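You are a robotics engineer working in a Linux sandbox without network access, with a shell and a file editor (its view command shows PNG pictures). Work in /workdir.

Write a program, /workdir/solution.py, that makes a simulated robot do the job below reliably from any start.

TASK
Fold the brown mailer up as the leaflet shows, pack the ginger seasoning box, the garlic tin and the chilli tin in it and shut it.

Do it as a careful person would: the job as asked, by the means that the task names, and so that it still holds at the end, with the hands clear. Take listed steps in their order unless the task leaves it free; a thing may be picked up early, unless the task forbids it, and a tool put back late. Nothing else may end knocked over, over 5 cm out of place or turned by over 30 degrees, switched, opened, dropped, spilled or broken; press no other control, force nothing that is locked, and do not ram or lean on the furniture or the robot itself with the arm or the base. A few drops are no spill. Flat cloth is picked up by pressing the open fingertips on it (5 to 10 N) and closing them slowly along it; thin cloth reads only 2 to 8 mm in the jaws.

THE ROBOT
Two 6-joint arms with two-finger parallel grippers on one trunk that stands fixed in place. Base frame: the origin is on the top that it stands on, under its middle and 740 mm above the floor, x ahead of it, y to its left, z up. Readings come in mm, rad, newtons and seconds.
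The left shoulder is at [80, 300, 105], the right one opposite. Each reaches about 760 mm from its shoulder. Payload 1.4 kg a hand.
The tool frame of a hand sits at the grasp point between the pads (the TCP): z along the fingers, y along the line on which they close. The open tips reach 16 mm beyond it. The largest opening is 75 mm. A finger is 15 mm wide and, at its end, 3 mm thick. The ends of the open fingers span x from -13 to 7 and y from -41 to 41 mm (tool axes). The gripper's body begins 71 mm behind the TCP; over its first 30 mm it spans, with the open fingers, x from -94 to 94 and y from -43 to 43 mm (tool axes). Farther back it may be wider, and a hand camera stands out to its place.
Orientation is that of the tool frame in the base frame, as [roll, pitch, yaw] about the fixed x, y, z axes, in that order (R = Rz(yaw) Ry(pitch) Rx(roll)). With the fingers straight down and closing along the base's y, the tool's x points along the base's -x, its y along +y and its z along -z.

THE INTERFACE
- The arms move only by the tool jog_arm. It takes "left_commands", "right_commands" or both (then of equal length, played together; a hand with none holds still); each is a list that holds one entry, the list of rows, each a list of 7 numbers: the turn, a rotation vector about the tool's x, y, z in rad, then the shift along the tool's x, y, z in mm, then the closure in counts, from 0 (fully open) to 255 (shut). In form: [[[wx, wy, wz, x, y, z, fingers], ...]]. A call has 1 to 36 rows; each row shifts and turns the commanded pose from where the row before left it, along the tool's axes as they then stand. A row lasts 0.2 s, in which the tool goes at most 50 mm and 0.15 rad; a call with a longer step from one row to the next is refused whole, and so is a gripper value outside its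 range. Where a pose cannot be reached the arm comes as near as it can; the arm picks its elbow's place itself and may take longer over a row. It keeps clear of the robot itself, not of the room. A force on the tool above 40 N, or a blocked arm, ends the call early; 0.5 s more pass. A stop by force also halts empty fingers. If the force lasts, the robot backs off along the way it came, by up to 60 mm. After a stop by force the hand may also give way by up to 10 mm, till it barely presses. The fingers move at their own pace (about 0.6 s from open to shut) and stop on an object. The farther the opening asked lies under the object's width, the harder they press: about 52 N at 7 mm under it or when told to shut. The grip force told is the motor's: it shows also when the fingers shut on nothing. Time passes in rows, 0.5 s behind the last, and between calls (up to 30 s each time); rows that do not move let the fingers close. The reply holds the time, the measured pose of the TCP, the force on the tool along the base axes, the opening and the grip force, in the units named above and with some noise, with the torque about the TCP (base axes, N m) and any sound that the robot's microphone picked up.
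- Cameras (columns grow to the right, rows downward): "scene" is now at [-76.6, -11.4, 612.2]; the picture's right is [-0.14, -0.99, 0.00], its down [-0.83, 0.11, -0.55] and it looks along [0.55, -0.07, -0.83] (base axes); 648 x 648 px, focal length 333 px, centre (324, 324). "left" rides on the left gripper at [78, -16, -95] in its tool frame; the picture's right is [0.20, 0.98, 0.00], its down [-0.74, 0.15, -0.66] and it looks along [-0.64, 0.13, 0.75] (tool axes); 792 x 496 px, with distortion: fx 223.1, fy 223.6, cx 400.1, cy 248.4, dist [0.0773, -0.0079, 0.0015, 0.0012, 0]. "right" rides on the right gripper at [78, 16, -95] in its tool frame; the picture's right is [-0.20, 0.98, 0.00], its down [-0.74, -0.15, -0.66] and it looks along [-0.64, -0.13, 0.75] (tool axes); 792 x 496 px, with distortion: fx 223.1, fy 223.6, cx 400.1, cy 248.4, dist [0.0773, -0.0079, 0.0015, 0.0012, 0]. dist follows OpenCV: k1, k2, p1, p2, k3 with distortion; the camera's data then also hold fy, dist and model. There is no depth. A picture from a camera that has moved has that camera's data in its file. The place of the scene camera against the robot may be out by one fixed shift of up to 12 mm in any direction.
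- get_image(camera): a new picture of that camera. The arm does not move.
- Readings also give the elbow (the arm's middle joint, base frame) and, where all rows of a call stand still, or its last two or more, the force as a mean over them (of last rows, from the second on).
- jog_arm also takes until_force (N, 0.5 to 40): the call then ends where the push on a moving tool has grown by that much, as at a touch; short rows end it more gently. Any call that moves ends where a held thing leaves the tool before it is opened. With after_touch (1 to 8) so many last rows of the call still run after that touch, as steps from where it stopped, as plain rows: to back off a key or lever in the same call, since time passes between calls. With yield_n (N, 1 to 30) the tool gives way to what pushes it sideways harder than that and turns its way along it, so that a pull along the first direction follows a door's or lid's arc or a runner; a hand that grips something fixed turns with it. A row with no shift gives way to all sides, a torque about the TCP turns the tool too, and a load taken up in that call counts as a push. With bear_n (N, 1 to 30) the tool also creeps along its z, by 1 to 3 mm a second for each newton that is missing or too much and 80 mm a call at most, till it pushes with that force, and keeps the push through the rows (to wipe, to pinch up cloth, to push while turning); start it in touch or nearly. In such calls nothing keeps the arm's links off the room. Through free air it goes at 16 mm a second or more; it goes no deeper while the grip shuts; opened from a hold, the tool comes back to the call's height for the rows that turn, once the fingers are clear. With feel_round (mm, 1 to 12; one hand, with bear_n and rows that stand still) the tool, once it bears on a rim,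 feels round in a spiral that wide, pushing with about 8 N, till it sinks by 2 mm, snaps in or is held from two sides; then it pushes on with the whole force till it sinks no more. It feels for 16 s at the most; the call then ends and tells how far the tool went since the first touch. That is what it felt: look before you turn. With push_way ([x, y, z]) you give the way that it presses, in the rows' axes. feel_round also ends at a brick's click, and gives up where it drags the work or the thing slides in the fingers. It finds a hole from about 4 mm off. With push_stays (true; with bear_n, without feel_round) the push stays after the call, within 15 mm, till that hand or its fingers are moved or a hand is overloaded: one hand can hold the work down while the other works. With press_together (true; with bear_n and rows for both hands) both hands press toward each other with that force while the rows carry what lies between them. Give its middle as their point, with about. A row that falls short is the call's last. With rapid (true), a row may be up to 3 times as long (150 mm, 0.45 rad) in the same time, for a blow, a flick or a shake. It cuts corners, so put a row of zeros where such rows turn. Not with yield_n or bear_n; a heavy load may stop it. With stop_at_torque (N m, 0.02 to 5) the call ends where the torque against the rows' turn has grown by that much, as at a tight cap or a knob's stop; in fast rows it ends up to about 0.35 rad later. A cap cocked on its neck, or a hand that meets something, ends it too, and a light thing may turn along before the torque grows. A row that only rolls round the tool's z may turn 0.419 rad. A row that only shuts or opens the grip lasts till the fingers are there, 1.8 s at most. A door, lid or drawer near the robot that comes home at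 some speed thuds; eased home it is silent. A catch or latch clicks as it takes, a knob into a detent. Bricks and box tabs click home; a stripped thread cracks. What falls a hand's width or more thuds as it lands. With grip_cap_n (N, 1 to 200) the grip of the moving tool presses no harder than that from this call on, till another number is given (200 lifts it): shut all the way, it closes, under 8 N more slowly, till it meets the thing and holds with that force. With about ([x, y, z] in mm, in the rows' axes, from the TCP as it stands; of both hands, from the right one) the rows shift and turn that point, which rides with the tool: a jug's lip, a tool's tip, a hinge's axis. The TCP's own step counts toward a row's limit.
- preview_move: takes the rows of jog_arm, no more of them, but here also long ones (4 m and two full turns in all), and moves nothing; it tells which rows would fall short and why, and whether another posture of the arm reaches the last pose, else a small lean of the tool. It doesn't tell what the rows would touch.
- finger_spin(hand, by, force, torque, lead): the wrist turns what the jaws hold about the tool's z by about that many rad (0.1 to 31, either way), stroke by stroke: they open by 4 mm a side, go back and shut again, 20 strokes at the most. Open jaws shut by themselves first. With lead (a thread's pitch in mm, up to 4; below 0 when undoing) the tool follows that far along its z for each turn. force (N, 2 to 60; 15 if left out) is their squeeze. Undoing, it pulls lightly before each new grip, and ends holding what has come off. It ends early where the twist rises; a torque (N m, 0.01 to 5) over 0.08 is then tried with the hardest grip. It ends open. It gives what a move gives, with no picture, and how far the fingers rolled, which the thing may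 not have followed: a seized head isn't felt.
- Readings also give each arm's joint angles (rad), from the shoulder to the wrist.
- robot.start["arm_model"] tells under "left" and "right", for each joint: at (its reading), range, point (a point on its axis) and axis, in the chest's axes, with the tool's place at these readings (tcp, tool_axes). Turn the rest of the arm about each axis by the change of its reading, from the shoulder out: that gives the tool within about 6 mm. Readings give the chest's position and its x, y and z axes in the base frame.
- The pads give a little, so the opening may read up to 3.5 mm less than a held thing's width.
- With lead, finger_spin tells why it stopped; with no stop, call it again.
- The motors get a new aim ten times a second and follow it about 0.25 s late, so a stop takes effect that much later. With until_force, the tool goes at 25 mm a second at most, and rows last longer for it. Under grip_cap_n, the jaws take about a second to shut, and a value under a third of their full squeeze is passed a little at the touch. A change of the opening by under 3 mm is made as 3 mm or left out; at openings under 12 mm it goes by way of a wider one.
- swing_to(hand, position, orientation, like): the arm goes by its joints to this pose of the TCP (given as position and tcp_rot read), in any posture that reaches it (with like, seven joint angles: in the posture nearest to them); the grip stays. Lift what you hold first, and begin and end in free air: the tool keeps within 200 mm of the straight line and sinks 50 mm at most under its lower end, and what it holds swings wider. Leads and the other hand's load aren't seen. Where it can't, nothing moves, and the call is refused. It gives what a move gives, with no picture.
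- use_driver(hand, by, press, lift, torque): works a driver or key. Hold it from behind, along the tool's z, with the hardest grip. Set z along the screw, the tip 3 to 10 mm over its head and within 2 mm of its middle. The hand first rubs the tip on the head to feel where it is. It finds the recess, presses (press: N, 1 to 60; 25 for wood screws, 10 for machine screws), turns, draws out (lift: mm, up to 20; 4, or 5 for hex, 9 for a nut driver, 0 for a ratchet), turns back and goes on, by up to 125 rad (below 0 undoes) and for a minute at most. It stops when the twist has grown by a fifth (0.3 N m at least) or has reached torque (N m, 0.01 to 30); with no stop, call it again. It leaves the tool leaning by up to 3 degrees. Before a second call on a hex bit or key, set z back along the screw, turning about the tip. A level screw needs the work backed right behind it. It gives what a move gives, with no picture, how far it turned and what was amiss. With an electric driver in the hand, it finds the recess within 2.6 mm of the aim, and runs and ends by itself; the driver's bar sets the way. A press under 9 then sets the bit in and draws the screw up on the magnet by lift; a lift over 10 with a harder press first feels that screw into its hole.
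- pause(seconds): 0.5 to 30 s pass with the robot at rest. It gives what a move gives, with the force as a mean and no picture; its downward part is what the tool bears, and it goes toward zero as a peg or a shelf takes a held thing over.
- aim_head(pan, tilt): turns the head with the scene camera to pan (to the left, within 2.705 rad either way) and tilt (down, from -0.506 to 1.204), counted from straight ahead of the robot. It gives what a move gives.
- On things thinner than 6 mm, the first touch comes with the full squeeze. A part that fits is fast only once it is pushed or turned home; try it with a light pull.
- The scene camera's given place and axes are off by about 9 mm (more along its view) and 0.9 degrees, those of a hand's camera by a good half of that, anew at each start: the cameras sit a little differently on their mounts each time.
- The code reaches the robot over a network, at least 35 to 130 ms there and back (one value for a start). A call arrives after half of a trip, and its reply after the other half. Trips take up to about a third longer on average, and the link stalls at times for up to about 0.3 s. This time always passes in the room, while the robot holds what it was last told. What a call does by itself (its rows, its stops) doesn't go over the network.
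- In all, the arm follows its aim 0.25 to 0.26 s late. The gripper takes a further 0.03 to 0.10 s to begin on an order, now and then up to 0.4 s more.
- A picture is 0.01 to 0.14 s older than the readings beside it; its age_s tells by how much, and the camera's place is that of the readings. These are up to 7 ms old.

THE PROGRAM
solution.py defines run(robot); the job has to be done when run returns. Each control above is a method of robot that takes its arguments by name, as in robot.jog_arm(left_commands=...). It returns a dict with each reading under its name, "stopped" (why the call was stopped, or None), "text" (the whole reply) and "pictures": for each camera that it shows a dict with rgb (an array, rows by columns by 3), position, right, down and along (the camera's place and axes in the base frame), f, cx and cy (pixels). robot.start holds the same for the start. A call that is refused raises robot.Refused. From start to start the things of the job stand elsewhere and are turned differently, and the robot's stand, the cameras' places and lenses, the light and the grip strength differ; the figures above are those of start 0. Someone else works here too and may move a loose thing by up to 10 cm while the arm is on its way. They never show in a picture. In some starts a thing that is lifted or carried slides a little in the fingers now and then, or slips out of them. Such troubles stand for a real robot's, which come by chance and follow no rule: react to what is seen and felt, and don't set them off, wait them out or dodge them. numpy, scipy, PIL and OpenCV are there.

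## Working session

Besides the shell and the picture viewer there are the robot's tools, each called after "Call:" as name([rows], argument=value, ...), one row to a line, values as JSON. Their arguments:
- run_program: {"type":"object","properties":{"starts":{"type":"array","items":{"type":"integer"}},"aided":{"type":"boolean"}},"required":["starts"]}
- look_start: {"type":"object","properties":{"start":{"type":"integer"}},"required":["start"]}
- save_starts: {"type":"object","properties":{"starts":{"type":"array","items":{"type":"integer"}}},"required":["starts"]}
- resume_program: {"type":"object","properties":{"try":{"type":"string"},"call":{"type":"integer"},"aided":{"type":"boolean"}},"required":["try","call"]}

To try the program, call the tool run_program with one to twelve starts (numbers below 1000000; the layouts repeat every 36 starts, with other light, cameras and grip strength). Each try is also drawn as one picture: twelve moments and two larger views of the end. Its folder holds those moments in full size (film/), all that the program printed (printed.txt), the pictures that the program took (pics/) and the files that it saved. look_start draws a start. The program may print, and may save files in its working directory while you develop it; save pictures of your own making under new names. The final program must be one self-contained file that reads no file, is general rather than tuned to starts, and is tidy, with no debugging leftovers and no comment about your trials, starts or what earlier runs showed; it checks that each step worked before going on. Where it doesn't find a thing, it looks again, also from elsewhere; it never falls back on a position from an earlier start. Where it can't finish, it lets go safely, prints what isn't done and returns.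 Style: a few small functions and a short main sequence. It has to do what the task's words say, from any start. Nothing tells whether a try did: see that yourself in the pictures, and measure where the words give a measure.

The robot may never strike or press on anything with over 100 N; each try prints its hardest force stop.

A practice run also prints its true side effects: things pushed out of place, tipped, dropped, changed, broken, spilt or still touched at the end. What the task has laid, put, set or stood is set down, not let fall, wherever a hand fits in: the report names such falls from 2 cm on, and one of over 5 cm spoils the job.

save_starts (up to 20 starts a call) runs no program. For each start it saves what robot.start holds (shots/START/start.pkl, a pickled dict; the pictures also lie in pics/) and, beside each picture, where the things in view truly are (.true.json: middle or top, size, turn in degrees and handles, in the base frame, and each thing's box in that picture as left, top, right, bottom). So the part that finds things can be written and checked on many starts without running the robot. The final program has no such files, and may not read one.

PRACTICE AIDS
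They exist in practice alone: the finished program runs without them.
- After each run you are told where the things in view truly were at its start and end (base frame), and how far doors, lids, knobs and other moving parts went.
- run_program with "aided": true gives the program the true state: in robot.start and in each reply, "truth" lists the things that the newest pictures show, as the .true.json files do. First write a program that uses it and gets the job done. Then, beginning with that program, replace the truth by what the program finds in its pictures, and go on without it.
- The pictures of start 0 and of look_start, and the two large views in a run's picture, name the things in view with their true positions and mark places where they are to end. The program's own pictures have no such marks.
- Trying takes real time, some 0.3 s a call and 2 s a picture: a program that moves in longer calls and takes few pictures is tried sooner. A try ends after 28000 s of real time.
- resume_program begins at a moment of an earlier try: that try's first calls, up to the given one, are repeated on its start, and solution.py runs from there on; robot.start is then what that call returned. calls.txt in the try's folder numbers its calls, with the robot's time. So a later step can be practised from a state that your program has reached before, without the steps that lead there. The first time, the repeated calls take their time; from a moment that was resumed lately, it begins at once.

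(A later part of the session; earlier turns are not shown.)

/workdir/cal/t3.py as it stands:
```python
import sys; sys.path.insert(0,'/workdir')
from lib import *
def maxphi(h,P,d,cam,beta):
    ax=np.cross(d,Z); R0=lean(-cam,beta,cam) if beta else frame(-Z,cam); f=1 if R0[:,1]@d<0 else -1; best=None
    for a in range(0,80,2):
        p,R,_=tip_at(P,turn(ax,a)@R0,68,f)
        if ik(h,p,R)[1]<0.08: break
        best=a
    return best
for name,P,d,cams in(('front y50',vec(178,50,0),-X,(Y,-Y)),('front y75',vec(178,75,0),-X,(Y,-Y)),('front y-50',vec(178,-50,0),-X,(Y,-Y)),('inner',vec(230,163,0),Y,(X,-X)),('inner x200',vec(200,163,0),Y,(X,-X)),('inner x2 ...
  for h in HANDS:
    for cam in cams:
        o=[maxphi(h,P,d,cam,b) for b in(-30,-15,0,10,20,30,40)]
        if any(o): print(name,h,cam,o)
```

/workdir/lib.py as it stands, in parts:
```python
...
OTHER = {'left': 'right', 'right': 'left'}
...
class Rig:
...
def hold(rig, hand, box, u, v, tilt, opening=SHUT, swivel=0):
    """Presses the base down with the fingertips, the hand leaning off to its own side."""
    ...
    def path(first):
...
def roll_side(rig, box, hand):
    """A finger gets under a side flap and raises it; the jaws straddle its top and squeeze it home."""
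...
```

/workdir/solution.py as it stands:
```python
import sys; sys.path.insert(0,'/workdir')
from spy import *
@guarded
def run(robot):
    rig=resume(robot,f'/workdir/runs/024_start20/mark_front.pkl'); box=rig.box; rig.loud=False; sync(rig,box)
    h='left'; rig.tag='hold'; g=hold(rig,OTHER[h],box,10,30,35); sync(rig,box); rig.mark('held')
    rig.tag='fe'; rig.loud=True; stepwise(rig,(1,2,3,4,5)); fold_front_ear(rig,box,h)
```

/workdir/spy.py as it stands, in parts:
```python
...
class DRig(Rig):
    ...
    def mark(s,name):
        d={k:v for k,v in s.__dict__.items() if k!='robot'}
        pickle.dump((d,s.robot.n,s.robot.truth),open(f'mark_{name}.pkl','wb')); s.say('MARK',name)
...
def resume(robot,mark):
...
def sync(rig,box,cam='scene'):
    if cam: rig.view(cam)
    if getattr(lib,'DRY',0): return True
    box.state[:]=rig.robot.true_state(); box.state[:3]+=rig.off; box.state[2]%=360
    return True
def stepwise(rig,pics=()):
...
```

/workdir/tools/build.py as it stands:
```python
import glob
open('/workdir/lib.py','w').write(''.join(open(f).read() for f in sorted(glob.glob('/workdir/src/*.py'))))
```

```bash
cd /workdir; cat sim/replica.py; cat tools/v.py tools/dry.py
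```

```text
"""Local MuJoCo stand-in for the robot and the mailer (development only)."""
import sys,pickle,copy; sys.path.insert(0,'/workdir')
import mujoco, lib
from lib import *
from scipy.spatial import ConvexHull
K=vec(250,330,330,16,15,9); DT=0.002
def f(*a): return ' '.join(f'{x:.6g}' for x in np.ravel(a))
def mm(*a): return f(np.ravel(a)/1000)
def arm_xml(h,err):
    s=-SIDE[h]; j=lambda i,ax,ref=0: f'<joint name="{h}{i}" axis="{f(ax)}" ref="{ref}" armature="{.1 if i<3 else .004}" damping="{K[i]*.05}" frictionloss="{K[i]*FRICTION[i]}"/>'
    I=lambda m:f'<inertial pos="0 0 0" mass="{m}" diaginertia="{f([m*.002]*3)}"/>'
    G='class="g"'; fing=''
    for sg,n in((1,'a'),(-1,'b')):
        fing+=f'<body name="{h}{n}" gravcomp="1">{I(.05)}<joint name="{h}{n}" type="slide" axis="0 {sg} 0" range="-0.0005 0.0375" damping="40" armature=".2"/><geom name="{h}_tip{n}" class="pad" mesh="tip{n}"/><geom name="{h}_root{n}" class="pad" mesh="root{n}"/></body>'
    cy=16*s
    return f'''<body pos="{mm(base_of(h)+err[:3])}" gravcomp="1">{I(1)}<joint name="{h}sag" type="slide" axis="0 0 1" stiffness="6000" damping="200"/>
<body gravcomp="1">{I(.5)}{j(0,Z*s)}<body pos=".02 0 0" gravcomp="1">{I(.5)}{j(1,Y)}<geom name="{h}_upper" {G} type="capsule" fromto="0 0 0 0 0 .264" size=".04"/>
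<body pos="0 0 .264" gravcomp="1">{I(.5)}{j(2,Y,np.pi/2)}<geom name="{h}_fore" {G} type="capsule" fromto="0 0 .03 .245 0 .06" size=".035"/>
<body pos=".245 0 .06" gravcomp="1">{I(.3)}{j(3,Y)}<geom name="{h}_link" {G} type="capsule" fromto="0 0 0 .074 0 0" size=".033"/><geom name="{h}_m5" {G} type="box" pos=".074 0 .06" size=".03 .03 .03"/>
<body pos=".074 0 0" gravcomp="1">{I(.3)}{j(4,-Z*s,np.pi/2)}<body gravcomp="1">{I(.3)}{j(5,X*s)}
<body name="{h}" pos="{mm(rot(Y*np.pi/2)@(-WRIST+err[3:6]))}" quat="{f(Rotation.from_matrix(rot(Y*np.pi/2)@rot(np.radians(err[6:]))).as_quat()[[3,0,1,2]])}" gravcomp="1">{I(.1)}
<geom name="{h}_body" {G} type="box" pos="{mm(-42,0,-80)}" size="{mm(48,44,13)}"/><geom name="{h}_motor" {G} type="cylinder" pos="{mm(-44,0,-120)}" size=".031 .04"/>
<geom name="{h}_cam" {G} type="box" pos="{mm(80,cy,-98)}" size="{mm(13,13,13)}"/><geom name="{h}_stick" {G} type="capsule" fromto="{mm(-15,cy*.4,-125,78,cy,-100)}" size=".005"/>
{fing}</body></body></body></body></body></body></body></body>'''
def model_xml(P):
    assets=''
    for sg,n in((1,'a'),(-1,'b')):
        ring=lambda z,x0,t:[(x,sg*y,z) for x in(x0,7) for y in(0,t)]
        assets+=f'<mesh name="tip{n}" vertex="{mm(ring(16,-7,3)+ring(-14,-26,3+30*P["slope"]))}"/><mesh name="root{n}" vertex="{mm(ring(-14,-26,3+30*P["slope"])+ring(-58,-80,3+66*P["slope"]))}"/>'
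    def panel(n):
        nonlocal assets
        parent,pt,way,o=PANELS[n]; o=o.copy()
        if n.startswith('inner'): o[:,1]=o[:,1].clip(-230,230)
        if 'ear' in n: o[:,0]=np.sign(o[:,0])*abs(o[:,0]).clip(60.1)
        if n=='base': o[:,1]=o[:,1].clip(-97,97); o[:,0]=o[:,0].clip(-55.2,55.2)
        o=o[ConvexHull(o).vertices]; assets+=f'<mesh name="{n}" vertex="{mm([(*p,z) for p in o for z in (0,3)])}"/>'
        kids=''.join(panel(c) for c in NAMES if PANELS[c][0]==n)
        g=f'<geom name="{n}" class="card" mesh="{n}"/>'
        if not parent: return f'<body name="base"><freejoint name="base"/>{g}{kids}</body>'
        t=np.cross(way,Z)[:2]; on=o[abs((o-pt[:2])@way[:2])<1]@t; k=P['k']*np.ptp(on)/1000
        return f'<body name="{n}"><joint name="{n}" pos="{mm(pt)}" axis="{f(way[1],-way[0],0)}" stiffness="{k}" damping="{k*.04}" frictionloss="{k*np.radians(8)}" solimpfriction=".9999 .9999 .001" solreffriction=".004 1" armature="2e-5" range="-2.5 3.1"/>{g}{kids}</body>'
    box=panel('base'); arms=''.join(arm_xml(h,P['err'][h]) for h in HANDS)
    act=''.join(f'<position joint="{h}{i}" kp="{K[i]}"/>' for h in HANDS for i in range(6))+''.join(f'<position name="{h}{n}" joint="{h}{n}" kp="15000" forcelimited="true" forcerange="-52 52"/>' for h in HANDS for n in 'ab')
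    eq=''.join(f'<joint joint1="{h}a" joint2="{h}b" solref=".004 1" solimp=".99 .999 .001"/>' for h in HANDS)
    return f'''<mujoco><compiler angle="radian"/><option timestep="{DT}" integrator="implicitfast" cone="elliptic" impratio="5" iterations="30" noslip_iterations="2"><flag multiccd="enable"/></option>
<default><geom solref=".004 1" solimp=".98 .995 .001"/><default class="g"><geom contype="1" conaffinity="6" friction="{P['body']}" priority="2"/></default><default class="pad"><geom type="mesh" contype="1" conaffinity="6" friction="{P['pad']} .004" condim="4" priority="2"/></default>
<default class="card"><geom type="mesh" contype="2" conaffinity="7" density="150" friction="{P['card']}"/></default></default>
<asset>{assets}</asset><worldbody><geom name="table" type="box" contype="4" conaffinity="3" priority="1" friction="{P['table']}" pos="{mm(P['edge']-500,0,-20)}" size=".5 .8 .02"/>{arms}{box}</worldbody><equality>{eq}</equality><actuator>{act}</actuator></mujoco>'''
START=pickle.load(open('/workdir/shots/20/start.pkl','rb'))
class Sim:
    class Refused(Exception): pass
    def __init__(s,seed=0,noise=1.0,**over):
        r=s.rng=np.random.default_rng(seed); u=lambda a,b:(a+b)/2+noise*r.uniform(-1,1)*(b-a)/2
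        s.noise=noise; s.P=P=dict(grip=u(.36,.44),k=u(.6,.9),pad=u(1.0,1.4),body=.7,card=u(.4,.7),table=u(.35,.75),edge=u(335,450),slope=u(.27,.38),err={h:noise*r.normal(0,[.7,.7,.5,.7,.7,.3,.3,.3,.3]) for h in HANDS}); P.update(over)
        m=s.m=mujoco.MjModel.from_xml_string(model_xml(P)); d=s.d=mujoco.MjData(m)
        s.qa={h:np.array([m.joint(f'{h}{i}').qposadr[0] for i in range(6)]) for h in HANDS}
        s.ha=np.array([m.joint(n).qposadr[0] for n in NAMES[1:]]); s.hi=np.zeros(16); s.lo=np.zeros(16); s.b0=m.joint('base').qposadr[0]
        s.cmd={}; s.grip={}; s.cap={}; s.target={}; s.ga={}; s.latched=set(); s.film=[]; s.bumps={}; s.fmax=0; s.n=0; s.tag=''
        s.owner=np.array([0 if m.geom(i).name.startswith('left_') else 1 if m.geom(i).name.startswith('right_') else -1 for i in range(m.ngeom)])
        for i,h in enumerate(HANDS):
            p,R=vec(300,300*SIDE[h],300),lean(X,45,-X); s.cmd[h]=(p,R); q=ik(h,p,R)[0]; d.qpos[s.qa[h]]=q; d.ctrl[6*i:6*i+6]=q; s.target[h]=q
            s.grip[h]=s.ga[h]=75.; s.cap[h]=52*P['grip']
            for n in 'ab': d.joint(h+n).qpos=.0375; d.actuator(h+n).ctrl=.0375
        s.put(230,0,180)
    def put(s,x,y,front,peaks={}):
        a=np.radians(front)/2; s.d.qpos[s.b0:s.b0+7]=x/1e3,y/1e3,0.0002,np.cos(a),0,0,np.sin(a)
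        for n,p in peaks.items():
            i=NAMES.index(n)-1; s.hi[i]=p; s.d.qpos[s.ha[i]]=np.radians(.6*(p-30)+6)
        s.plastic(); mujoco.mj_forward(s.m,s.d); s.start=dict(START,**s.reply())
    def angles(s): return np.degrees(s.d.qpos[s.ha])
    def state(s):
        b=s.d.body('base'); R=b.xmat.reshape(3,3); return np.r_[b.xpos[:2]*1e3,np.degrees(np.arctan2(R[1,0],R[0,0]))%360,s.angles()]
    def plastic(s):
        a=s.angles(); s.hi=np.maximum(s.hi,a); s.lo=np.minimum(s.lo,a)
        rest=.6*(s.hi-30).clip(0)+.6*(s.lo+30).clip(None,0)
        for sd in '+-':
            i=[NAMES.index(n+sd)-1 for n in('outer','top','inner')]
            if sd not in s.latched and abs(a[i].sum()-270)<4 and a[i[0]]>85:
                s.latched.add(sd)
                for n in('outer','top','inner'): s.m.joint(n+sd).stiffness[:]*=10; s.m.joint(n+sd).damping[:]*=10
            if sd in s.latched: rest[i]=90
        s.m.qpos_spring[s.ha]=np.radians(rest)
    def forces(s):
        F=np.zeros((2,3)); w=np.zeros(6); c=s.d.contact; o=s.owner[c.geom]
        for i in np.flatnonzero(o.max(1)>=0):
            mujoco.mj_contactForce(s.m,s.d,i,w); g=c.frame[i].reshape(3,3).T@w[:3]; k=int(o[i,1]>=0); F[o[i,k]]+=g*(1 if k else -1)
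            a,b=s.m.geom(c.geom[i,k]).name,s.m.geom(c.geom[i,1-k]).name
            if w[0]>.3 and '_tip' not in a and '_root' not in a: key=a[0].upper()+a[a.index('_'):]+':'+b; s.bumps[key]=max(s.bumps.get(key,0),w[0])
        return F
    def tick(s):
        d=s.d
        for i,h in enumerate(HANDS):
            d.ctrl[6*i:6*i+6]+=(s.target[h]-d.ctrl[6*i:6*i+6])*.12
            s.ga[h]+=np.clip(s.grip[h]-s.ga[h],-2.5,2.5)
            for n in 'ab': a=s.m.actuator(h+n); a.forcerange[:]=-s.cap[h],52; d.ctrl[a.id]=(s.ga[h]-(8 if s.ga[h]<.5 else 0))/2000
        mujoco.mj_step(s.m,d,10); s.plastic(); s.n+=1
        if s.n%10==0: s.film.append((s.tag,d.geom_xpos.copy(),d.geom_xmat.copy()))
    def reading(s,h): return fk(h,s.d.qpos[s.qa[h]])[:2]
    def reply(s,stopped=None):
        r=dict(text='',stopped=stopped,clock=s.d.time); F=s.forces()
        for i,h in enumerate(HANDS):
            p,R=s.reading(h); r[h+'_position']=p; r[h+'_tcp_rot']=Rotation.from_matrix(R).as_euler('xyz')
            r[h+'_finger_gap']=max(0,2000*s.d.joint(h+'a').qpos[0]-.7); r[h+'_wrist_force']=F[i]+s.rng.normal(0,1.2*s.noise,3); r[h+'_wrist_torque']=np.zeros(3)
        return r
    def jog_arm(s,until_force=None,grip_cap_n=None,**k):
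        rows={h:k[h+'_commands'][0] for h in HANDS if h+'_commands' in k}; stopped=None; F0=s.F=s.forces()
        for h in rows:
            if grip_cap_n: s.cap[h]=min(grip_cap_n,52)*s.P['grip']
        for i in range(len(next(iter(rows.values())))):
            old=dict(s.cmd); n=10
            for h in rows:
                assert np.linalg.norm(rows[h][i][:3])<.15 and np.linalg.norm(rows[h][i][3:6])<50
                s.grip[h]=75*(1-rows[h][i][6]/255)
                if until_force: n=max(n,int(np.linalg.norm(rows[h][i][3:6])*2))
            for t in range(1,n+1):
                for h in rows:
                    r=np.array(rows[h][i][:6])*t/n; p,R=old[h]; s.cmd[h]=(p+R@r[3:],R@rot(r[:3]))
                    if t%2==0: s.target[h]=ik(h,*s.cmd[h])[0]
                s.tick()
                if t%2==0:
                    F=s.F=.5*s.F+.5*s.forces(); big=np.linalg.norm(F,axis=1).max(); s.fmax=max(s.fmax,big)
                    if big>40: stopped='force'
                    if until_force and max(np.linalg.norm((F-F0)[HANDS.index(h)]) for h in rows)>until_force: stopped='touch'
                    if stopped: break
            if stopped:
                for h in rows: s.cmd[h]=s.reading(h); s.target[h]=ik(h,*s.cmd[h])[0]
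                break
        for _ in range(30): s.tick()
        return s.reply(stopped)
    def pause(s,seconds):
        for _ in range(int(seconds*50)): s.tick()
        return s.reply()
    def aim_head(s,**k): return s.reply()
    def shapes(s):
        if not hasattr(s,'_sh'):
            s._sh=[]; m=s.m
            for i in range(m.ngeom):
                g=m.geom(i); z=g.size; t=g.type[0]; ring=np.array([(np.cos(a),np.sin(a),0) for a in np.arange(10)*np.pi/5])*z[0]
                if t==7: k=g.dataid[0]; v=m.mesh_vert[m.mesh_vertadr[k]:][:m.mesh_vertnum[k]].astype(float)
                elif t==6: v=np.array([(a,b,c) for a in(-1,1) for b in(-1,1) for c in(-1,1)])*z
                else: v=np.r_[ring+Z*z[1],ring-Z*z[1]]
                H=ConvexHull(v); n=g.name
                col=(225,225,225) if n=='table' else (90,110,170) if n.startswith('left_') else (100,160,100) if n.startswith('right_') else (235,150,90) if 'ear' in n else (200,120,160) if 'wing' in n else (230,200,110) if n[:3] in('inn','top','tuc') else (205,165,115)
                s._sh.append((n,v,H.equations,H.simplices,col))
        return s._sh
    def draw(s,frame=-1,az=200,el=30,span=420,size=330,centre=None):
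        tag,xp,xm=s.film[frame]; e=vec(np.cos(np.radians(az))*np.cos(np.radians(el)),np.sin(np.radians(az))*np.cos(np.radians(el)),np.sin(np.radians(el)))
        r=unit(np.cross(Z,e)); A=np.array([r,np.cross(r,e),e]); c=vec(*s.state()[:2],55) if centre is None else vec(*centre); k=size/span
        im=np.full((size,size,3),255,np.uint8); zb=np.full((size,size),-1e9); ids=np.full((size,size),-1); yy,xx=np.mgrid[:size,:size]
        for i,(n,v,eq,tri,col) in enumerate(s.shapes()):
            if n.endswith(('upper','fore')): continue
            R=A@xm[i].reshape(3,3); w=(v@R.T*1e3+A@(xp[i]*1e3-c))*k+(size/2,size/2,0)
            for t,q in zip(tri,eq):
                nn=R@q[:3]
                if nn[2]<1e-3: continue
                mk=np.zeros((size,size),np.uint8); cv2.fillConvexPoly(mk,np.int32(w[t,:2]*16),1,shift=4); mk=mk>0
                z=(w[t[0],2]-((xx[mk]-w[t[0],0])*nn[0]+(yy[mk]-w[t[0],1])*nn[1])/nn[2]).clip(w[t,2].min(),w[t,2].max()); ok=z>zb[mk]; a,b=yy[mk][ok],xx[mk][ok]
                zb[a,b]=z[ok]; im[a,b]=np.array(col)*(.55+.45*abs(nn@unit(vec(.3,-.5,.8)))); ids[a,b]=i
        im[1:,1:][(ids[1:,1:]!=ids[:-1,1:])|(ids[1:,1:]!=ids[1:,:-1])]=40
        cv2.putText(im,f'{frame} {tag}',(3,12),0,.4,(200,0,0),1); return im
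    def sheet(s,frames,cols=4,views=({},),out='/workdir/out/a.png'):
        from PIL import Image
        ims=[s.draw(fr,**v) for v in views for fr in frames]
        while len(ims)%cols: ims.append(ims[0]*0+255)
        Image.fromarray(np.vstack([np.hstack(ims[i:i+cols]) for i in range(0,len(ims),cols)])).save(out)
def I(v): return '('+','.join(str(int(round(x))) for x in v)+')'
SH={n:(''.join(w[0] for w in n.rstrip('+-').split()) if 'ear' in n else n.rstrip('+-')[:2])+(n[-1] if n[-1] in '+-' else '') for n in NAMES}
def show(st): return I(st[:3])+' '+' '.join(f"{SH[n]}={a:.0f}" for n,a in zip(NAMES[1:],st[3:]) if abs(a)>2.5)
class SRig(Rig):
    loud=False
    def __init__(s,sim):
        Rig.__init__(s,sim)
        for a in s.arms.values(): a.set_error(np.r_[np.zeros(8),2.5,np.zeros(6)])
    def play(s,plans,**k):
        r=Rig.play(s,plans,**k); sim=s.robot
        if s.loud or (r and r!='touch' and s.loud is not None):
            o=f'{len(sim.film)-1} {sim.tag}'
            for h in plans: a=s.arms[h]; p,R=a.pose(); o+=f" {h[0].upper()}{I(p+R[:,2]*TIP)} e{I(p-a.goal[0])} F{I(a.force)} g{a.gap:.0f}"
            print(o,r or '','|',show(sim.state()),' '.join(f'{k}{v:.0f}' for k,v in sim.bumps.items())); sim.bumps={}
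        return r
    def say(s,*a):
        sim=s.robot
        if s.loud is not None: print(len(sim.film)-1,*a,'|',show(sim.state()),' '.join(f'{k}{v:.0f}' for k,v in sim.bumps.items())); sim.bumps={}
def look(rig,box,*a,**k):
    sim=rig.robot
    if not isinstance(sim,Sim): return True
    box.state[:]=sim.state()+sim.noise*sim.rng.normal(0,np.r_[1,1,.4,np.ones(16)*1.5]); return True
lib.look=look
def fresh(seed=0,noise=1.0,pose=(230,0,180),peaks={},**over):
    sim=Sim(seed,noise,**over); sim.put(*pose,peaks); sim.pause(.5); rig=SRig(sim); box=Box(*pose); look(rig,box); return sim,rig,box

class Ideal:
    """no physics: perfect tracking, records joint room and nearness to the mast"""
    def __init__(s):
        s.P={h:[vec(300,300*SIDE[h],300),lean(X,45,-X),75] for h in HANDS}; s.start=dict(START,**s.out()); s.clear(); s.film=[0]; s.tag=''; s.bumps={}
    def clear(s): s.room={h:(9,0) for h in HANDS}; s.mast=999; s.base=999; s.t=0
    def out(s):
        r=dict(text='',stopped=None)
        for h,(p,R,g) in s.P.items(): r.update({h+'_position':p,h+'_tcp_rot':Rotation.from_matrix(R).as_euler('xyz'),h+'_finger_gap':max(g,20),h+'_wrist_force':np.zeros(3)})
        return r
    def jog_arm(s,**k):
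        s.t+=.6+.2*max(len(k.get(h+'_commands',[[]])[0]) for h in HANDS)
        for h in HANDS:
            for row in k.get(h+'_commands',[[]])[0]:
                p,R,g=s.P[h]; p=p+R@row[3:6]; R=R@rot(row[:3]); s.P[h]=[p,R,75*(1-row[6]/255)]
                q,room=ik(h,p,R); s.room[h]=min(s.room[h],(room,int(np.minimum(q-Q_LOW,Q_HIGH-q).argmin())+1))
                pts=[p+R@a for a in(Z*16,WRIST,vec(80,0,-95))]; s.mast=min(s.mast,*(np.hypot(*a[:2]) for a in pts)); s.base=min(s.base,np.hypot(*(pts[1]-base_of(h))[:2]))
        return s.out()
    def aim_head(s,**k): return s.out()
def kin(skill,angles={},poses=((245,-20),(295,0),(345,0),(245,-100),(295,-120),(345,-120))):
    for x,y in poses:
        r=Ideal(); rig=Rig(r)
        for a in rig.arms.values(): a.set_error(np.r_[np.zeros(8),2.5,np.zeros(6)])
        box=Box(x,y,180).bent(angles); stand_by(rig,box,*HANDS); r.clear(); e=''
        try: skill(rig,box)
        except Failed as x_: e=str(x_)
        print(e and f'[{x},{y}: {e[4:9]}{e[e.find(chr(91)):]}]' or ''.join(f'{h[0]}{r.room[h][0]:.2f}j{r.room[h][1]} ' for h in HANDS if r.room[h][0]<9)+f'm{r.mast:.0f} b{r.base:.0f}',end=' | ')
    print(f't{r.t:.0f}')
"""v.py [-c x0 y0 x1 y1] [-k scale] [-n cols] [-o t|b|n overlay] run_start:call ..."""
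import sys,os,glob; sys.path.insert(0,'/workdir'); os.makedirs('/tmp/x',exist_ok=True); os.chdir('/tmp/x')
from spy import *
from PIL import Image
a=sys.argv[1:]; crop=None; k=1; cols=2; ov='n'; ims=[]; gamma=1
while a:
    x=a.pop(0)
    if x=='-c': crop=[int(a.pop(0)) for _ in range(4)]
    elif x=='-k': k=float(a.pop(0))
    elif x=='-n': cols=int(a.pop(0))
    elif x=='-o': ov=a.pop(0)
    elif x=='-g': gamma=float(a.pop(0))
    else:
        r,cs=x.split(':'); n,s=r.split('_'); d=glob.glob(f'/workdir/runs/{int(n):03d}_start{s}')+glob.glob(f'/workdir/runs/{int(n):03d}_start{s}_*')
        for c in cs.split(','):
            v=load_view(f'{d[0]}/v/{int(c):04d}.pkl'); v.rgb=(255*(v.rgb/255)**gamma).astype(np.uint8); st={'n':None,'t':v.truth,'b':v.box.state if v.box else None}[ov]
            if ov=='t' and v.box: st=np.r_[v.box.state[:3],st[3:]]
            im=draw(v,st,k)
            if ov!='n':
                for arm in v.arms.values():
                    p,R=arm.pose()
                    for sg in(1,-1):
                        for xx in(7,-7):
                            m=(v.project(p+R@vec(xx,sg*arm.gap/2,16))+.5)*k-.5
                            if abs(m).max()<3000: cv2.circle(im,tuple(m.round().astype(int).tolist()),2,(0,255,0) if xx>0 else (0,255,255),-1)
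            if crop: im=im[int(crop[1]*k):int(crop[3]*k),int(crop[0]*k):int(crop[2]*k)]
            im=np.ascontiguousarray(im); cv2.putText(im,f'{s}:{c}',(4,16),0,.55,(255,255,0),1); ims.append(im)
H=max(i.shape[0] for i in ims); W=max(i.shape[1] for i in ims); ims=[np.pad(i,((0,H-i.shape[0]),(0,W-i.shape[1]),(0,0))) for i in ims]
while len(ims)%cols: ims.append(ims[0]*0)
Image.fromarray(np.vstack([np.hstack(ims[i:i+cols]) for i in range(0,len(ims),cols)])).save('/workdir/out/a.png')
"""ideal robot, vision stubbed: catches joint limits and crashes before a real run"""
import sys,os,pickle,json,glob,shutil
sys.path.insert(0,'/workdir')
S=int(sys.argv[1]); d=f'/tmp/dry_start{S}'; shutil.rmtree(d,ignore_errors=True); os.makedirs(d); os.chdir(d)
import lib
from lib import *
class Fake:
    class Refused(Exception): pass
    def __init__(s):
        s.start=pickle.load(open(f'/workdir/shots/{S%36}/start.pkl','rb')); T={}
        for f in glob.glob(f'/workdir/shots/{S%36}/pics/*.true.json'):
            t=json.load(open(f))
            for x in (t if isinstance(t,list) else t['things']): T[x['name']]=x
        s.start['truth']=list(T.values()); s.t=0
        s.P={h:[np.array(s.start[h+'_position']),Rotation.from_euler('xyz',s.start[h+'_tcp_rot']).as_matrix(),75] for h in HANDS}
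    def out(s,stopped=None):
        r=dict(s.start,text='',stopped=stopped,clock=s.t)
        for h,(p,R,g) in s.P.items():
            r[h+'_position']=list(p); r[h+'_tcp_rot']=list(Rotation.from_matrix(R).as_euler('xyz')); r[h+'_finger_gap']=g
        return r
    def jog_arm(s,**k):
        s.t+=0.6
        for h in HANDS:
            rows=k.get(h+'_commands',[[]])[0]
            for row in rows:
                assert np.linalg.norm(row[:3])<0.15 and np.linalg.norm(row[3:6])<50,('long row',row)
                s.t+=0.2/len([x for x in k if 'commands' in x])
                p,R,g=s.P[h]; p=p+R@row[3:6]; R=R@rot(row[:3]); g=75*(1-row[6]/255); s.P[h]=[p,R,g]
        return s.out()
    def swing_to(s,hand,position,orientation,**k):
        s.P[hand][:2]=np.array(position),Rotation.from_euler('xyz',orientation).as_matrix(); s.t+=2
        return s.out()
    def __getattr__(s,n): return lambda **k:s.out()
_fit=lib.fit
def fit(views,state,spread,cs,reaches):
    if views[0].rgb.shape[0]==648 and spread[0]==60: return _fit(views,state,spread,cs,reaches)
    return state,1.0,300
lib.fit=fit
lib.DRY=True
import spy
_r=spy.Spy.true_state
import solution
f=Fake(); solution.run(f); print('dry time',round(f.t))
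```

```bash
cd /workdir; python3 tools/build.py; cat > solution.py <<'E'
import sys; sys.path.insert(0,'/workdir')
from spy import *
@guarded
def run(robot):
    rig=resume(robot,f'/workdir/runs/021_start20/mark_ears.pkl'); box=rig.box; rig.loud=False; sync(rig,box)
    h='left'; rig.tag='hold'; g=hold(rig,OTHER[h],box,0,30,35); sync(rig,box); rig.mark('held')
    rig.tag='roll'; rig.loud=True; stepwise(rig,(2,4,6,7,8,9,10,11,12,13)); roll_side(rig,box,h); sync(rig,box); rig.mark('rolled')
E
python3 tools/dry.py 20; cat /tmp/dry_start20/log.txt | cut -c1-150 | tail -8; tail -30 runs/021_start20/log.txt | cut -c1-200; cat /tmp/t3.py
```

```text
Traceback (most recent call last):
  File "/workdir/spy.py", line 76, in run
    try: f(robot)
         ~^^^^^^^
  File "/workdir/solution.py", line 7, in run
    rig.tag='roll'; rig.loud=True; stepwise(rig,(2,4,6,7,8,9,10,11,12,13)); roll_side(rig,box,h); sync(rig,box); rig.mark('rolled')
                                                                                                                 ~~~~~~~~^^^^^^^^^^
  File "/workdir/spy.py", line 61, in mark
    pickle.dump((d,s.robot.n,s.robot.truth),open(f'mark_{name}.pkl','wb')); s.say('MARK',name)
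    ~~~~~~~~~~~^^^^^^^^^^^^^^^^^^^^^^^^^^^^^^^^^^^^^^^^^^^^^^^^^^^^^^^^^^^
AttributeError: Can't get local object 'stepwise.<locals>.move'

dry time 38
#230 roll L(254,78,71) e(-2,-2,0) F(-1,-1,0) g48  | T(246,115,2)15 ba?55 be-?69
#232 roll L(255,76,58) e(-2,1,-1) F(-1,-1,0) g49  | T(246,115,2)15 ba?55 be-?69
#234 roll L(254,77,47) e(-1,1,-1) F(-1,-1,0) g44  | T(246,115,2)15 ba?55 be-?69
#236 roll L(253,88,30) e(-1,2,-1) F(-1,-1,0) g28  | T(246,115,2)15 ba?55 be-?69
#238 roll L(255,93,26) e(0,0,0) F(-1,-1,0) g11  | T(246,115,2)15 ba?55 be-?69
#240 roll L(255,93,26) e(0,0,0) F(-1,-1,0) g0  | T(246,115,2)15 ba?55 be-?69
#241 roll L(254,94,26) e(0,0,0) F(-1,-1,0) g35  | T(246,115,2)15 ba?55 be-?69
#242 roll L(253,96,103) e(-2,2,1) F(-1,-1,0) g35  | T(246,115,2)15 ba?55 be-?69
#196 hold L(273,30,13) e(3,-1,1) F(-1,1,1) g0  | T(271,2,2)184 fr=67 ba=58 in+?10 fe-=69 be-=69 in-=11
#197 hold L(270,31,11) e(1,1,-1) F(0,2,-1) g0  | T(271,2,2)184 fr=67 ba=58 in+?10 fe-=69 be-=69 in-=11
#198 hold L(266,36,0) e(12,-21,14) F(0,3,24) g0  | T(271,2,2)184 fr=67 ba=58 in+?10 fe-=69 be-=69 in-=11
   TEXT ["right hand out of reach, approached as far as the arm can: row 9 (row 9: the arm would meet the robot's body; short by 8.0 mm and 0.122 rad)"]
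#200 front ear R(206,-209,69) e(8,-12,8) F(0,1,1) g0 STOP out of reach | T(271,2,2)184 fr=67 ba=58 in+=10 fe-=69 be-=69 in-?11
   TEXT ["right hand out of reach, approached as far as the arm can: row 1 (row 1: the arm would meet the robot's body; short by 18.0 mm and 0.052 rad)"]
#201 front ear R(206,-208,70) e(-35,-138,38) F(-1,0,1) g0 STOP out of reach | T(271,2,2)184 fr=67 ba=58 in+=10 fe-=69 be-=69 in-?11
#202 front ear R(258,-176,78) e(4,0,-2) F(-1,0,0) g0  | T(271,2,2)184 fr=67 ba=58 in+=10 fe-=69 be-=69 in-?11
#204 back ear R(378,-187,50) e(1,0,-1) F(-3,1,0) g0  | T(271,2,2)184 fr=67 ba=58 in+=10 fe-=69 be-=69 in-?11
#205 back ear R(317,-62,38) e(0,1,0) F(2,0,0) g0  | T(271,2,2)184 fr=67 ba=60 be+=133 in+?10 fe-=69 be-=69 in-?11
#206 back ear R(322,-176,73) e(6,0,-3) F(-1,0,0) g0  | T(271,2,2)184 fr=67 ba=55 be+=68 in+=10 fe-=69 be-=69 in-?11
#207 letgo L(271,27,13) e(2,-3,3) F(0,1,-2) g0  | T(271,1,2)184 fr=67 ba=55 be+=68 in+=10 fe-=69 be-=69 in-?11
#208 letgo L(270,66,136) e(3,-4,2) F(-1,0,-1) g0  | T(271,1,2)184 fr?67 ba?55 be+=68 in+=10 fe-=69 be-=69 in-?11
#209 letgo L(243,268,154) e(1,-1,0) F(-1,0,-1) g75 R(243,-267,154) e(1,1,0) F(0,-1,-1) g75  | T(271,1,2)184 fr?67 ba?55 be+=68 in+=10 fe-=69 be-=69 in-=11
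#210 t=449 MARK ears | T(271,1,2)184 fr?67 ba?55 be+=68 in+=10 fe-=69 be-=69 in-=11
#213 hold L(267,74,117) e(1,0,1) F(0,0,0) g0  | T(271,1,2)184 fr=67 ba=55 be+?68 in+=10 fe-=69 be-=69 in-=11
#214 hold L(273,39,14) e(4,0,2) F(1,0,2) g0  | T(271,1,2)184 fr=67 ba=55 be+=68 in+?10 fe-=69 be-=69 in-=11
#215 hold L(270,38,12) e(1,-1,0) F(1,1,1) g0  | T(271,1,2)184 fr=67 ba=55 be+=68 in+?10 fe-=69 be-=69 in-=11
#216 hold L(265,44,0) e(12,-21,14) F(-2,4,23) g0  | T(271,1,2)184 fr=67 ba=55 be+=68 in+?10 fe-=69 be-=69 in-=11
#217 t=458 MARK held | T(271,1,2)184 fr=67 ba=55 be+=68 in+?10 fe-=69 be-=69 in-=11
#218 roll R(292,-250,70) e(0,0,-2) F(2,0,0) g0  | T(271,1,2)184 fr=67 ba=55 be+?68 in+=10 fe-=69 be-=69 in-=11
#219 roll R(292,-248,7) e(0,2,-1) F(1,-1,0) g0  | T(271,1,2)184 fr=67 ba=55 be+?68 in+=10 fe-=69 be-=69 in-=11
#220 roll R(293,-249,7) e(1,0,0) F(-1,1,0) g0  | T(271,1,2)184 fr=67 ba=55 be+?68 in+=10 fe-=69 be-=69 in-=11
#221 roll R(289,-212,6) e(0,0,-1) F(-1,-3,0) g0  | T(271,1,2)184 fr=67 ba=55 be+=68 ou+=2 to+=4 in+=17 fe-=69 be-=69 in-?11
#222 roll R(281,-94,92) e(1,-2,2) F(0,-2,-1) g70  | T(271,1,2)184 fr=67 ba=55 be+=68 to+=20 in+?17 fe-=69 be-=69 in-?11
#223 roll R(279,-104,26) e(2,-2,3) F(0,2,-1) g32  | T(271,1,2)184 fr=67 ba=55 be+=68 to+=20 in+=11 fe-=69 be-=69 in-?11
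#224 roll R(281,-98,24) e(2,-3,2) F(1,1,1) g12  | T(271,1,2)184 fr=67 ba=55 be+=68 to+=20 in+=11 fe-=69 be-=69 in-?11
#225 roll R(281,-97,24) e(2,-2,3) F(1,2,0) g0  | T(271,1,2)184 fr=67 ba=55 be+=68 to+=20 in+=11 fe-=69 be-=69 in-?11
#226 roll R(283,-98,106) e(3,-2,3) F(0,0,-1) g35  | T(271,1,2)184 fr=67 ba=55 be+=68 to+=20 in+?11 fe-=69 be-=69 in-?11
#227 t=479 end | T(271,1,2)184 fr=67 ba=55 be+=68 to+=20 in+?11 fe-=69 be-=69 in-?11
import sys,time; sys.path.insert(0,'/workdir/sim')
from replica import *
from multiprocessing import Pool
def one(a):
    W,E,mu,seed=a
    P={'front':W,'back':W,'inner+':50,'inner-':50}; P.update({w+' ear'+s:E for w in('front','back') for s in '+-'})
    sim,rig,box=fresh(seed,0,(295,0,180),P,edge=385,card=mu); rig.loud=None
    stand_by(rig,box,*HANDS); look(rig,box); g=hold(rig,'left',box,0,40,35,swivel=35); rig.loud=len(sys.argv)>1 or None; s0=show(sim.state()); n0=len(sim.film); roll_side(rig,box,'right')
    if len(sys.argv)>1: sim.sheet(np.linspace(n0+10,len(sim.film)-1,16).astype(int),views=[dict(az=180,el=25,span=300,centre=(295,-90,70))])
    st=sim.state(); return f"{a} {'LATCH' if sim.latched else 'no   '} F{sim.fmax:.0f} {s0[12:24]} -> {show(st)[:75]}"
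if len(sys.argv)>1: print(one((*map(float,sys.argv[1:4]),0)))
else:
    for r in Pool().map(one,[(W,E,mu,0) for W in(160,152,143,135) for E in(160,140) for mu in(.4,.8)]): print(r)
```

```bash
cd /workdir; sed -i "s/d={k:v for k,v in s.__dict__.items() if k!='robot'}/d={k:v for k,v in s.__dict__.items() if k not in('robot','move')}/" spy.py; python3 tools/dry.py 20
```

```text
dry time 38
```

Call:
resume_program(try="021_start20", call=210, aided=true)

```text
start 20: the program ran to its end; ended at 492 s after 36 calls; force stops 0; side effects: kit box is still touched; kit box left inner is still touched; picture: runs/027_start20/film.png
truly, at the start (base frame, mm): brown mailer middle [246.0, 115.0, 2.0], turned 105.0 degrees; ginger seasoning box middle [297.0, 403.0, 17.0], turned 33.0 degrees; brown mailer inside top [243.0, 114.0, 3.0], turned 105.0 degrees; garlic tin middle [248.0, 478.0, 17.0], turned 33.0 degrees; chilli tin middle [199.0, 553.0, 17.0], turned 33.0 degrees; brown mailer right front ear middle [300.0, 253.0, 2.0], turned to -0.0 degrees (shut 90.0, open 0.0); brown mailer front wall middle [331.0, 137.0, 2.0], turned to 0.0 degrees (shut 90.0, open 0.0); brown mailer right outer wall middle [213.0, 241.0, 2.0], turned to -0.0 degrees (shut 90.0, open 0.0); brown mailer right wall top middle [204.0, 274.0, 2.0], turned to 0.0 degrees (shut 90.0, open 0.0); brown mailer right inner wall middle [196.0, 307.0, 2.0], turned to 0.0 degrees (shut 90.0, open 0.0); white prep board middle [248.0, 478.0, 4.0], turned 33.0 degrees; brown mailer left inner wall middle [297.0, -78.0, 2.0], turned to 0.0 degrees (shut 90.0, open 0.0); brown mailer left wall top middle [288.0, -44.0, 2.0], turned to 0.0 degrees (shut 90.0, open 0.0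); brown mailer left front ear middle [361.0, 21.0, 2.0], turned to -0.0 degrees (shut 90.0, open 0.0); brown mailer right back ear middle [132.0, 209.0, 2.0], turned to 0.0 degrees (shut 90.0, open 0.0); brown mailer left outer wall middle [280.0, -11.0, 2.0], turned to -0.0 degrees (shut 90.0, open 0.0)
truly, at the end (base frame, mm): brown mailer middle [271.0, 2.0, 2.0], turned -86.0 degrees; ginger seasoning box middle [300.0, 404.0, 17.0], turned 34.0 degrees; brown mailer inside top [275.0, 2.0, 3.0], turned -86.0 degrees; garlic tin middle [250.0, 479.0, 17.0], turned 34.0 degrees; brown mailer left inner wall middle [264.0, 96.0, 89.0], turned to 16.0 degrees (shut 90.0, open 0.0); brown mailer left wall top middle [263.0, 119.0, 64.0], turned to 47.7 degrees (shut 90.0, open 0.0); brown mailer right back ear middle [336.0, -98.0, 39.0], turned to 67.5 degrees (shut 90.0, open 0.0); brown mailer front wall middle [196.0, -3.0, 27.0], turned to 53.5 degrees (shut 90.0, open 0.0); brown mailer right outer wall middle [280.0, -128.0, 2.0], turned to 0.1 degrees (shut 90.0, open 0.0); brown mailer left front ear middle [210.0, 96.0, 41.0], turned to 82.7 degrees (shut 90.0, open 0.0); brown mailer left outer wall middle [263.0, 110.0, 31.0], turned to 70.7 degrees (shut 90.0, open 0.0); brown mailer back wall middle [348.0, 7.0, 26.0], turned to 49.6 degrees (shut 90.0, open 0.0); brown mailer left back ear middle [321.0, 102.0, 41.0], turned to 86.1 degrees (shut 90.0, open 0.0); brown mailer right front ear middle [205.0, -123.0, 25.0], turned to -1.1 degrees (shut 90.0, open 0.0); brown mailer right wall top middle [282.0, -163.0, 2.0], turned to -0.4 degrees (shut 90.0, open 0.0); brown mailer left lid wing middle [396.0, 121.0, 91.0], turned to -0.6 degrees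 (shut 90.0, open 0.0)
truly, parts that move: brown mailer right front ear turns from 90 (shut) to 0 (open) degrees: -0 at the start, -1.2 to -0 on the way, -1.1 at the end; brown mailer front wall turns from 90 (shut) to 0 (open) degrees: 0 at the start, 0 to 67.1 on the way, 53.5 at the end; brown mailer right outer wall turns from 90 (shut) to 0 (open) degrees: -0 at the start, -0 to 0.1 on the way, 0.1 at the end; brown mailer right wall top turns from 90 (shut) to 0 (open) degrees: 0 at the start, -0.4 to 0 on the way, -0.4 at the end; brown mailer right inner wall turns from 90 (shut) to 0 (open) degrees: 0 at the start, 0 to 10.3 on the way, 10.3 at the end; brown mailer left inner wall turns from 90 (shut) to 0 (open) degrees: 0 at the start, 0 to 33.9 on the way, 16 at the end; brown mailer left wall top turns from 90 (shut) to 0 (open) degrees: 0 at the start, -0.1 to 84.7 on the way, 47.7 at the end; brown mailer left front ear turns from 90 (shut) to 0 (open) degrees: -0 at the start, -0 to 143.1 on the way, 82.7 at the end
```

```bash
cd /workdir; cat runs/027_start20/log.txt | cut -c1-220; ls runs/027_start20/v
```

```text
#215 t=456 MARK held | T(271,1,2)184 fr=67 ba=55 be+=68 in+=10 fe-=69 be-=69 in-?11
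#216 roll L(247,246,71) e(5,-2,1) F(0,0,1) g0  | T(271,1,2)184 fr=67 ba=55 be+=68 in+=10 fe-?69 be-?69 in-=11
#217 roll L(248,245,8) e(6,-2,1) F(0,0,1) g0  | T(271,1,2)184 fr=67 ba=55 be+=68 in+=10 fe-?69 be-?69 in-=11
#218 roll L(245,246,7) e(3,-2,0) F(1,1,0) g0  | T(271,1,2)184 fr=67 ba=55 be+=68 in+=10 fe-?69 be-?69 in-=11
#219 roll L(245,247,7) e(3,-1,0) F(2,1,-1) g0  | T(271,1,2)184 fr=67 ba=55 be+=68 in+=10 fe-?69 be-?69 in-=11
#220 roll L(243,247,7) e(1,-1,0) F(0,-1,0) g0  | T(271,2,2)184 fr=67 ba=55 be+=68 in+=10 fe-?69 be-?69 in-=11
#221 roll L(241,214,6) e(-4,3,-1) F(0,3,-1) g0  | T(271,1,2)184 fr=67 ba=55 be+=68 in+?10 fe-=69 be-=69 to-=4 in-=18
#223 roll L(244,197,18) e(-2,3,-2) F(1,4,1) g0  | T(271,1,2)184 fr=67 ba=55 be+=68 in+?10 fe-=69 be-=69 to-=11 in-=31
#224 roll L(246,190,40) e(-2,4,-3) F(-1,0,0) g0  | T(271,1,2)184 fr=67 ba=55 be+=68 in+?10 fe-=69 be-=69 ou-=14 to-=10 in-=27
#226 roll L(247,180,58) e(-1,5,-4) F(0,1,-1) g0  | T(271,1,2)184 fr=67 ba=55 be+=68 in+?10 fe-=69 be-=69 ou-=27 to-=9 in-=24
#227 roll L(249,165,73) e(-1,5,-4) F(0,2,-2) g0  | T(271,1,2)184 fr=67 ba=55 be+=68 in+?10 fe-=69 be-=69 ou-=39 to-=8 in-=23
#229 roll L(248,159,67) e(-2,5,-3) F(0,2,-1) g60  | T(271,1,2)184 fr=64 ba=55 be+=68 in+?10 fe-=74 be-=69 ou-=60 to-=6 in-=21
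#231 roll L(251,102,67) e(-4,7,-2) F(-3,2,0) g66  | T(271,1,2)184 fr=63 ba=55 be+=68 in+?10 fe-=104 be-=101 ou-=96 to-=7 in-=21
#233 roll L(253,89,65) e(-3,8,-5) F(0,4,3) g48  | T(271,2,2)184 fr=62 ba=55 be+=68 in+?10 fe-=114 be-=109 ou-=101 to-=9 in-=22
#235 roll L(256,78,62) e(0,4,2) F(-2,2,4) g48  | T(271,2,2)184 fr=56 ba=52 be+=68 in+?10 fe-=130 be-=124 ou-=108 to-=24 in-=31
#237 roll L(256,73,57) e(0,-2,9) F(-4,3,19) g45  | T(271,2,2)184 fr=52 ba=53 be+=68 in+?10 fe-=135 be-=133 ou-=112 to-=41 in-=32
#239 roll L(258,67,41) e(4,-17,10) F(-4,-4,17) g28  | T(271,2,2)184 fr=42 ba=47 be+=68 in+?10 fe-=143 be-=153 ou-=119 to-=83 in-=30
#241 roll L(258,69,39) e(4,-22,12) F(-9,-6,21) g26  | T(271,2,2)184 fr=40 ba=46 be+=68 in+?10 fe-=142 be-=150 ou-=118 to-=81 in-=34
#243 roll L(259,69,39) e(4,-21,12) F(-8,-6,22) g26  | T(271,2,2)184 fr=40 ba=45 be+=68 in+?10 fe-=141 be-=150 ou-=118 to-=83 in-=32
#244 roll L(262,70,37) e(7,-22,11) F(-5,-6,12) g35  | T(271,2,2)184 fr=40 ba=45 be+=68 in+?10 fe-=141 be-=149 ou-=118 to-=85 in-=28
#245 roll L(260,103,105) e(5,9,2) F(0,0,-1) g35  | T(271,2,2)184 fr=53 ba=50 be+=68 in+?10 fe-=83 be-=86 ou-=71 to-=48 in-=16
#246 t=492 MARK rolled | T(271,2,2)184 fr=53 ba=50 be+=68 in+?10 fe-=83 be-=86 ou-=71 to-=48 in-=16
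0211.pkl
0215.pkl
0222.pkl
0225.pkl
0228.pkl
0230.pkl
0232.pkl
0234.pkl
0236.pkl
0238.pkl
0240.pkl
0242.pkl
0246.pkl
```

```bash
cd /workdir; python3 tools/v.py -c 150 170 480 420 -k 1.6 -n 3 27_20:222,228,230,232,234,236,238,242,246
```

```text
(no output)
```

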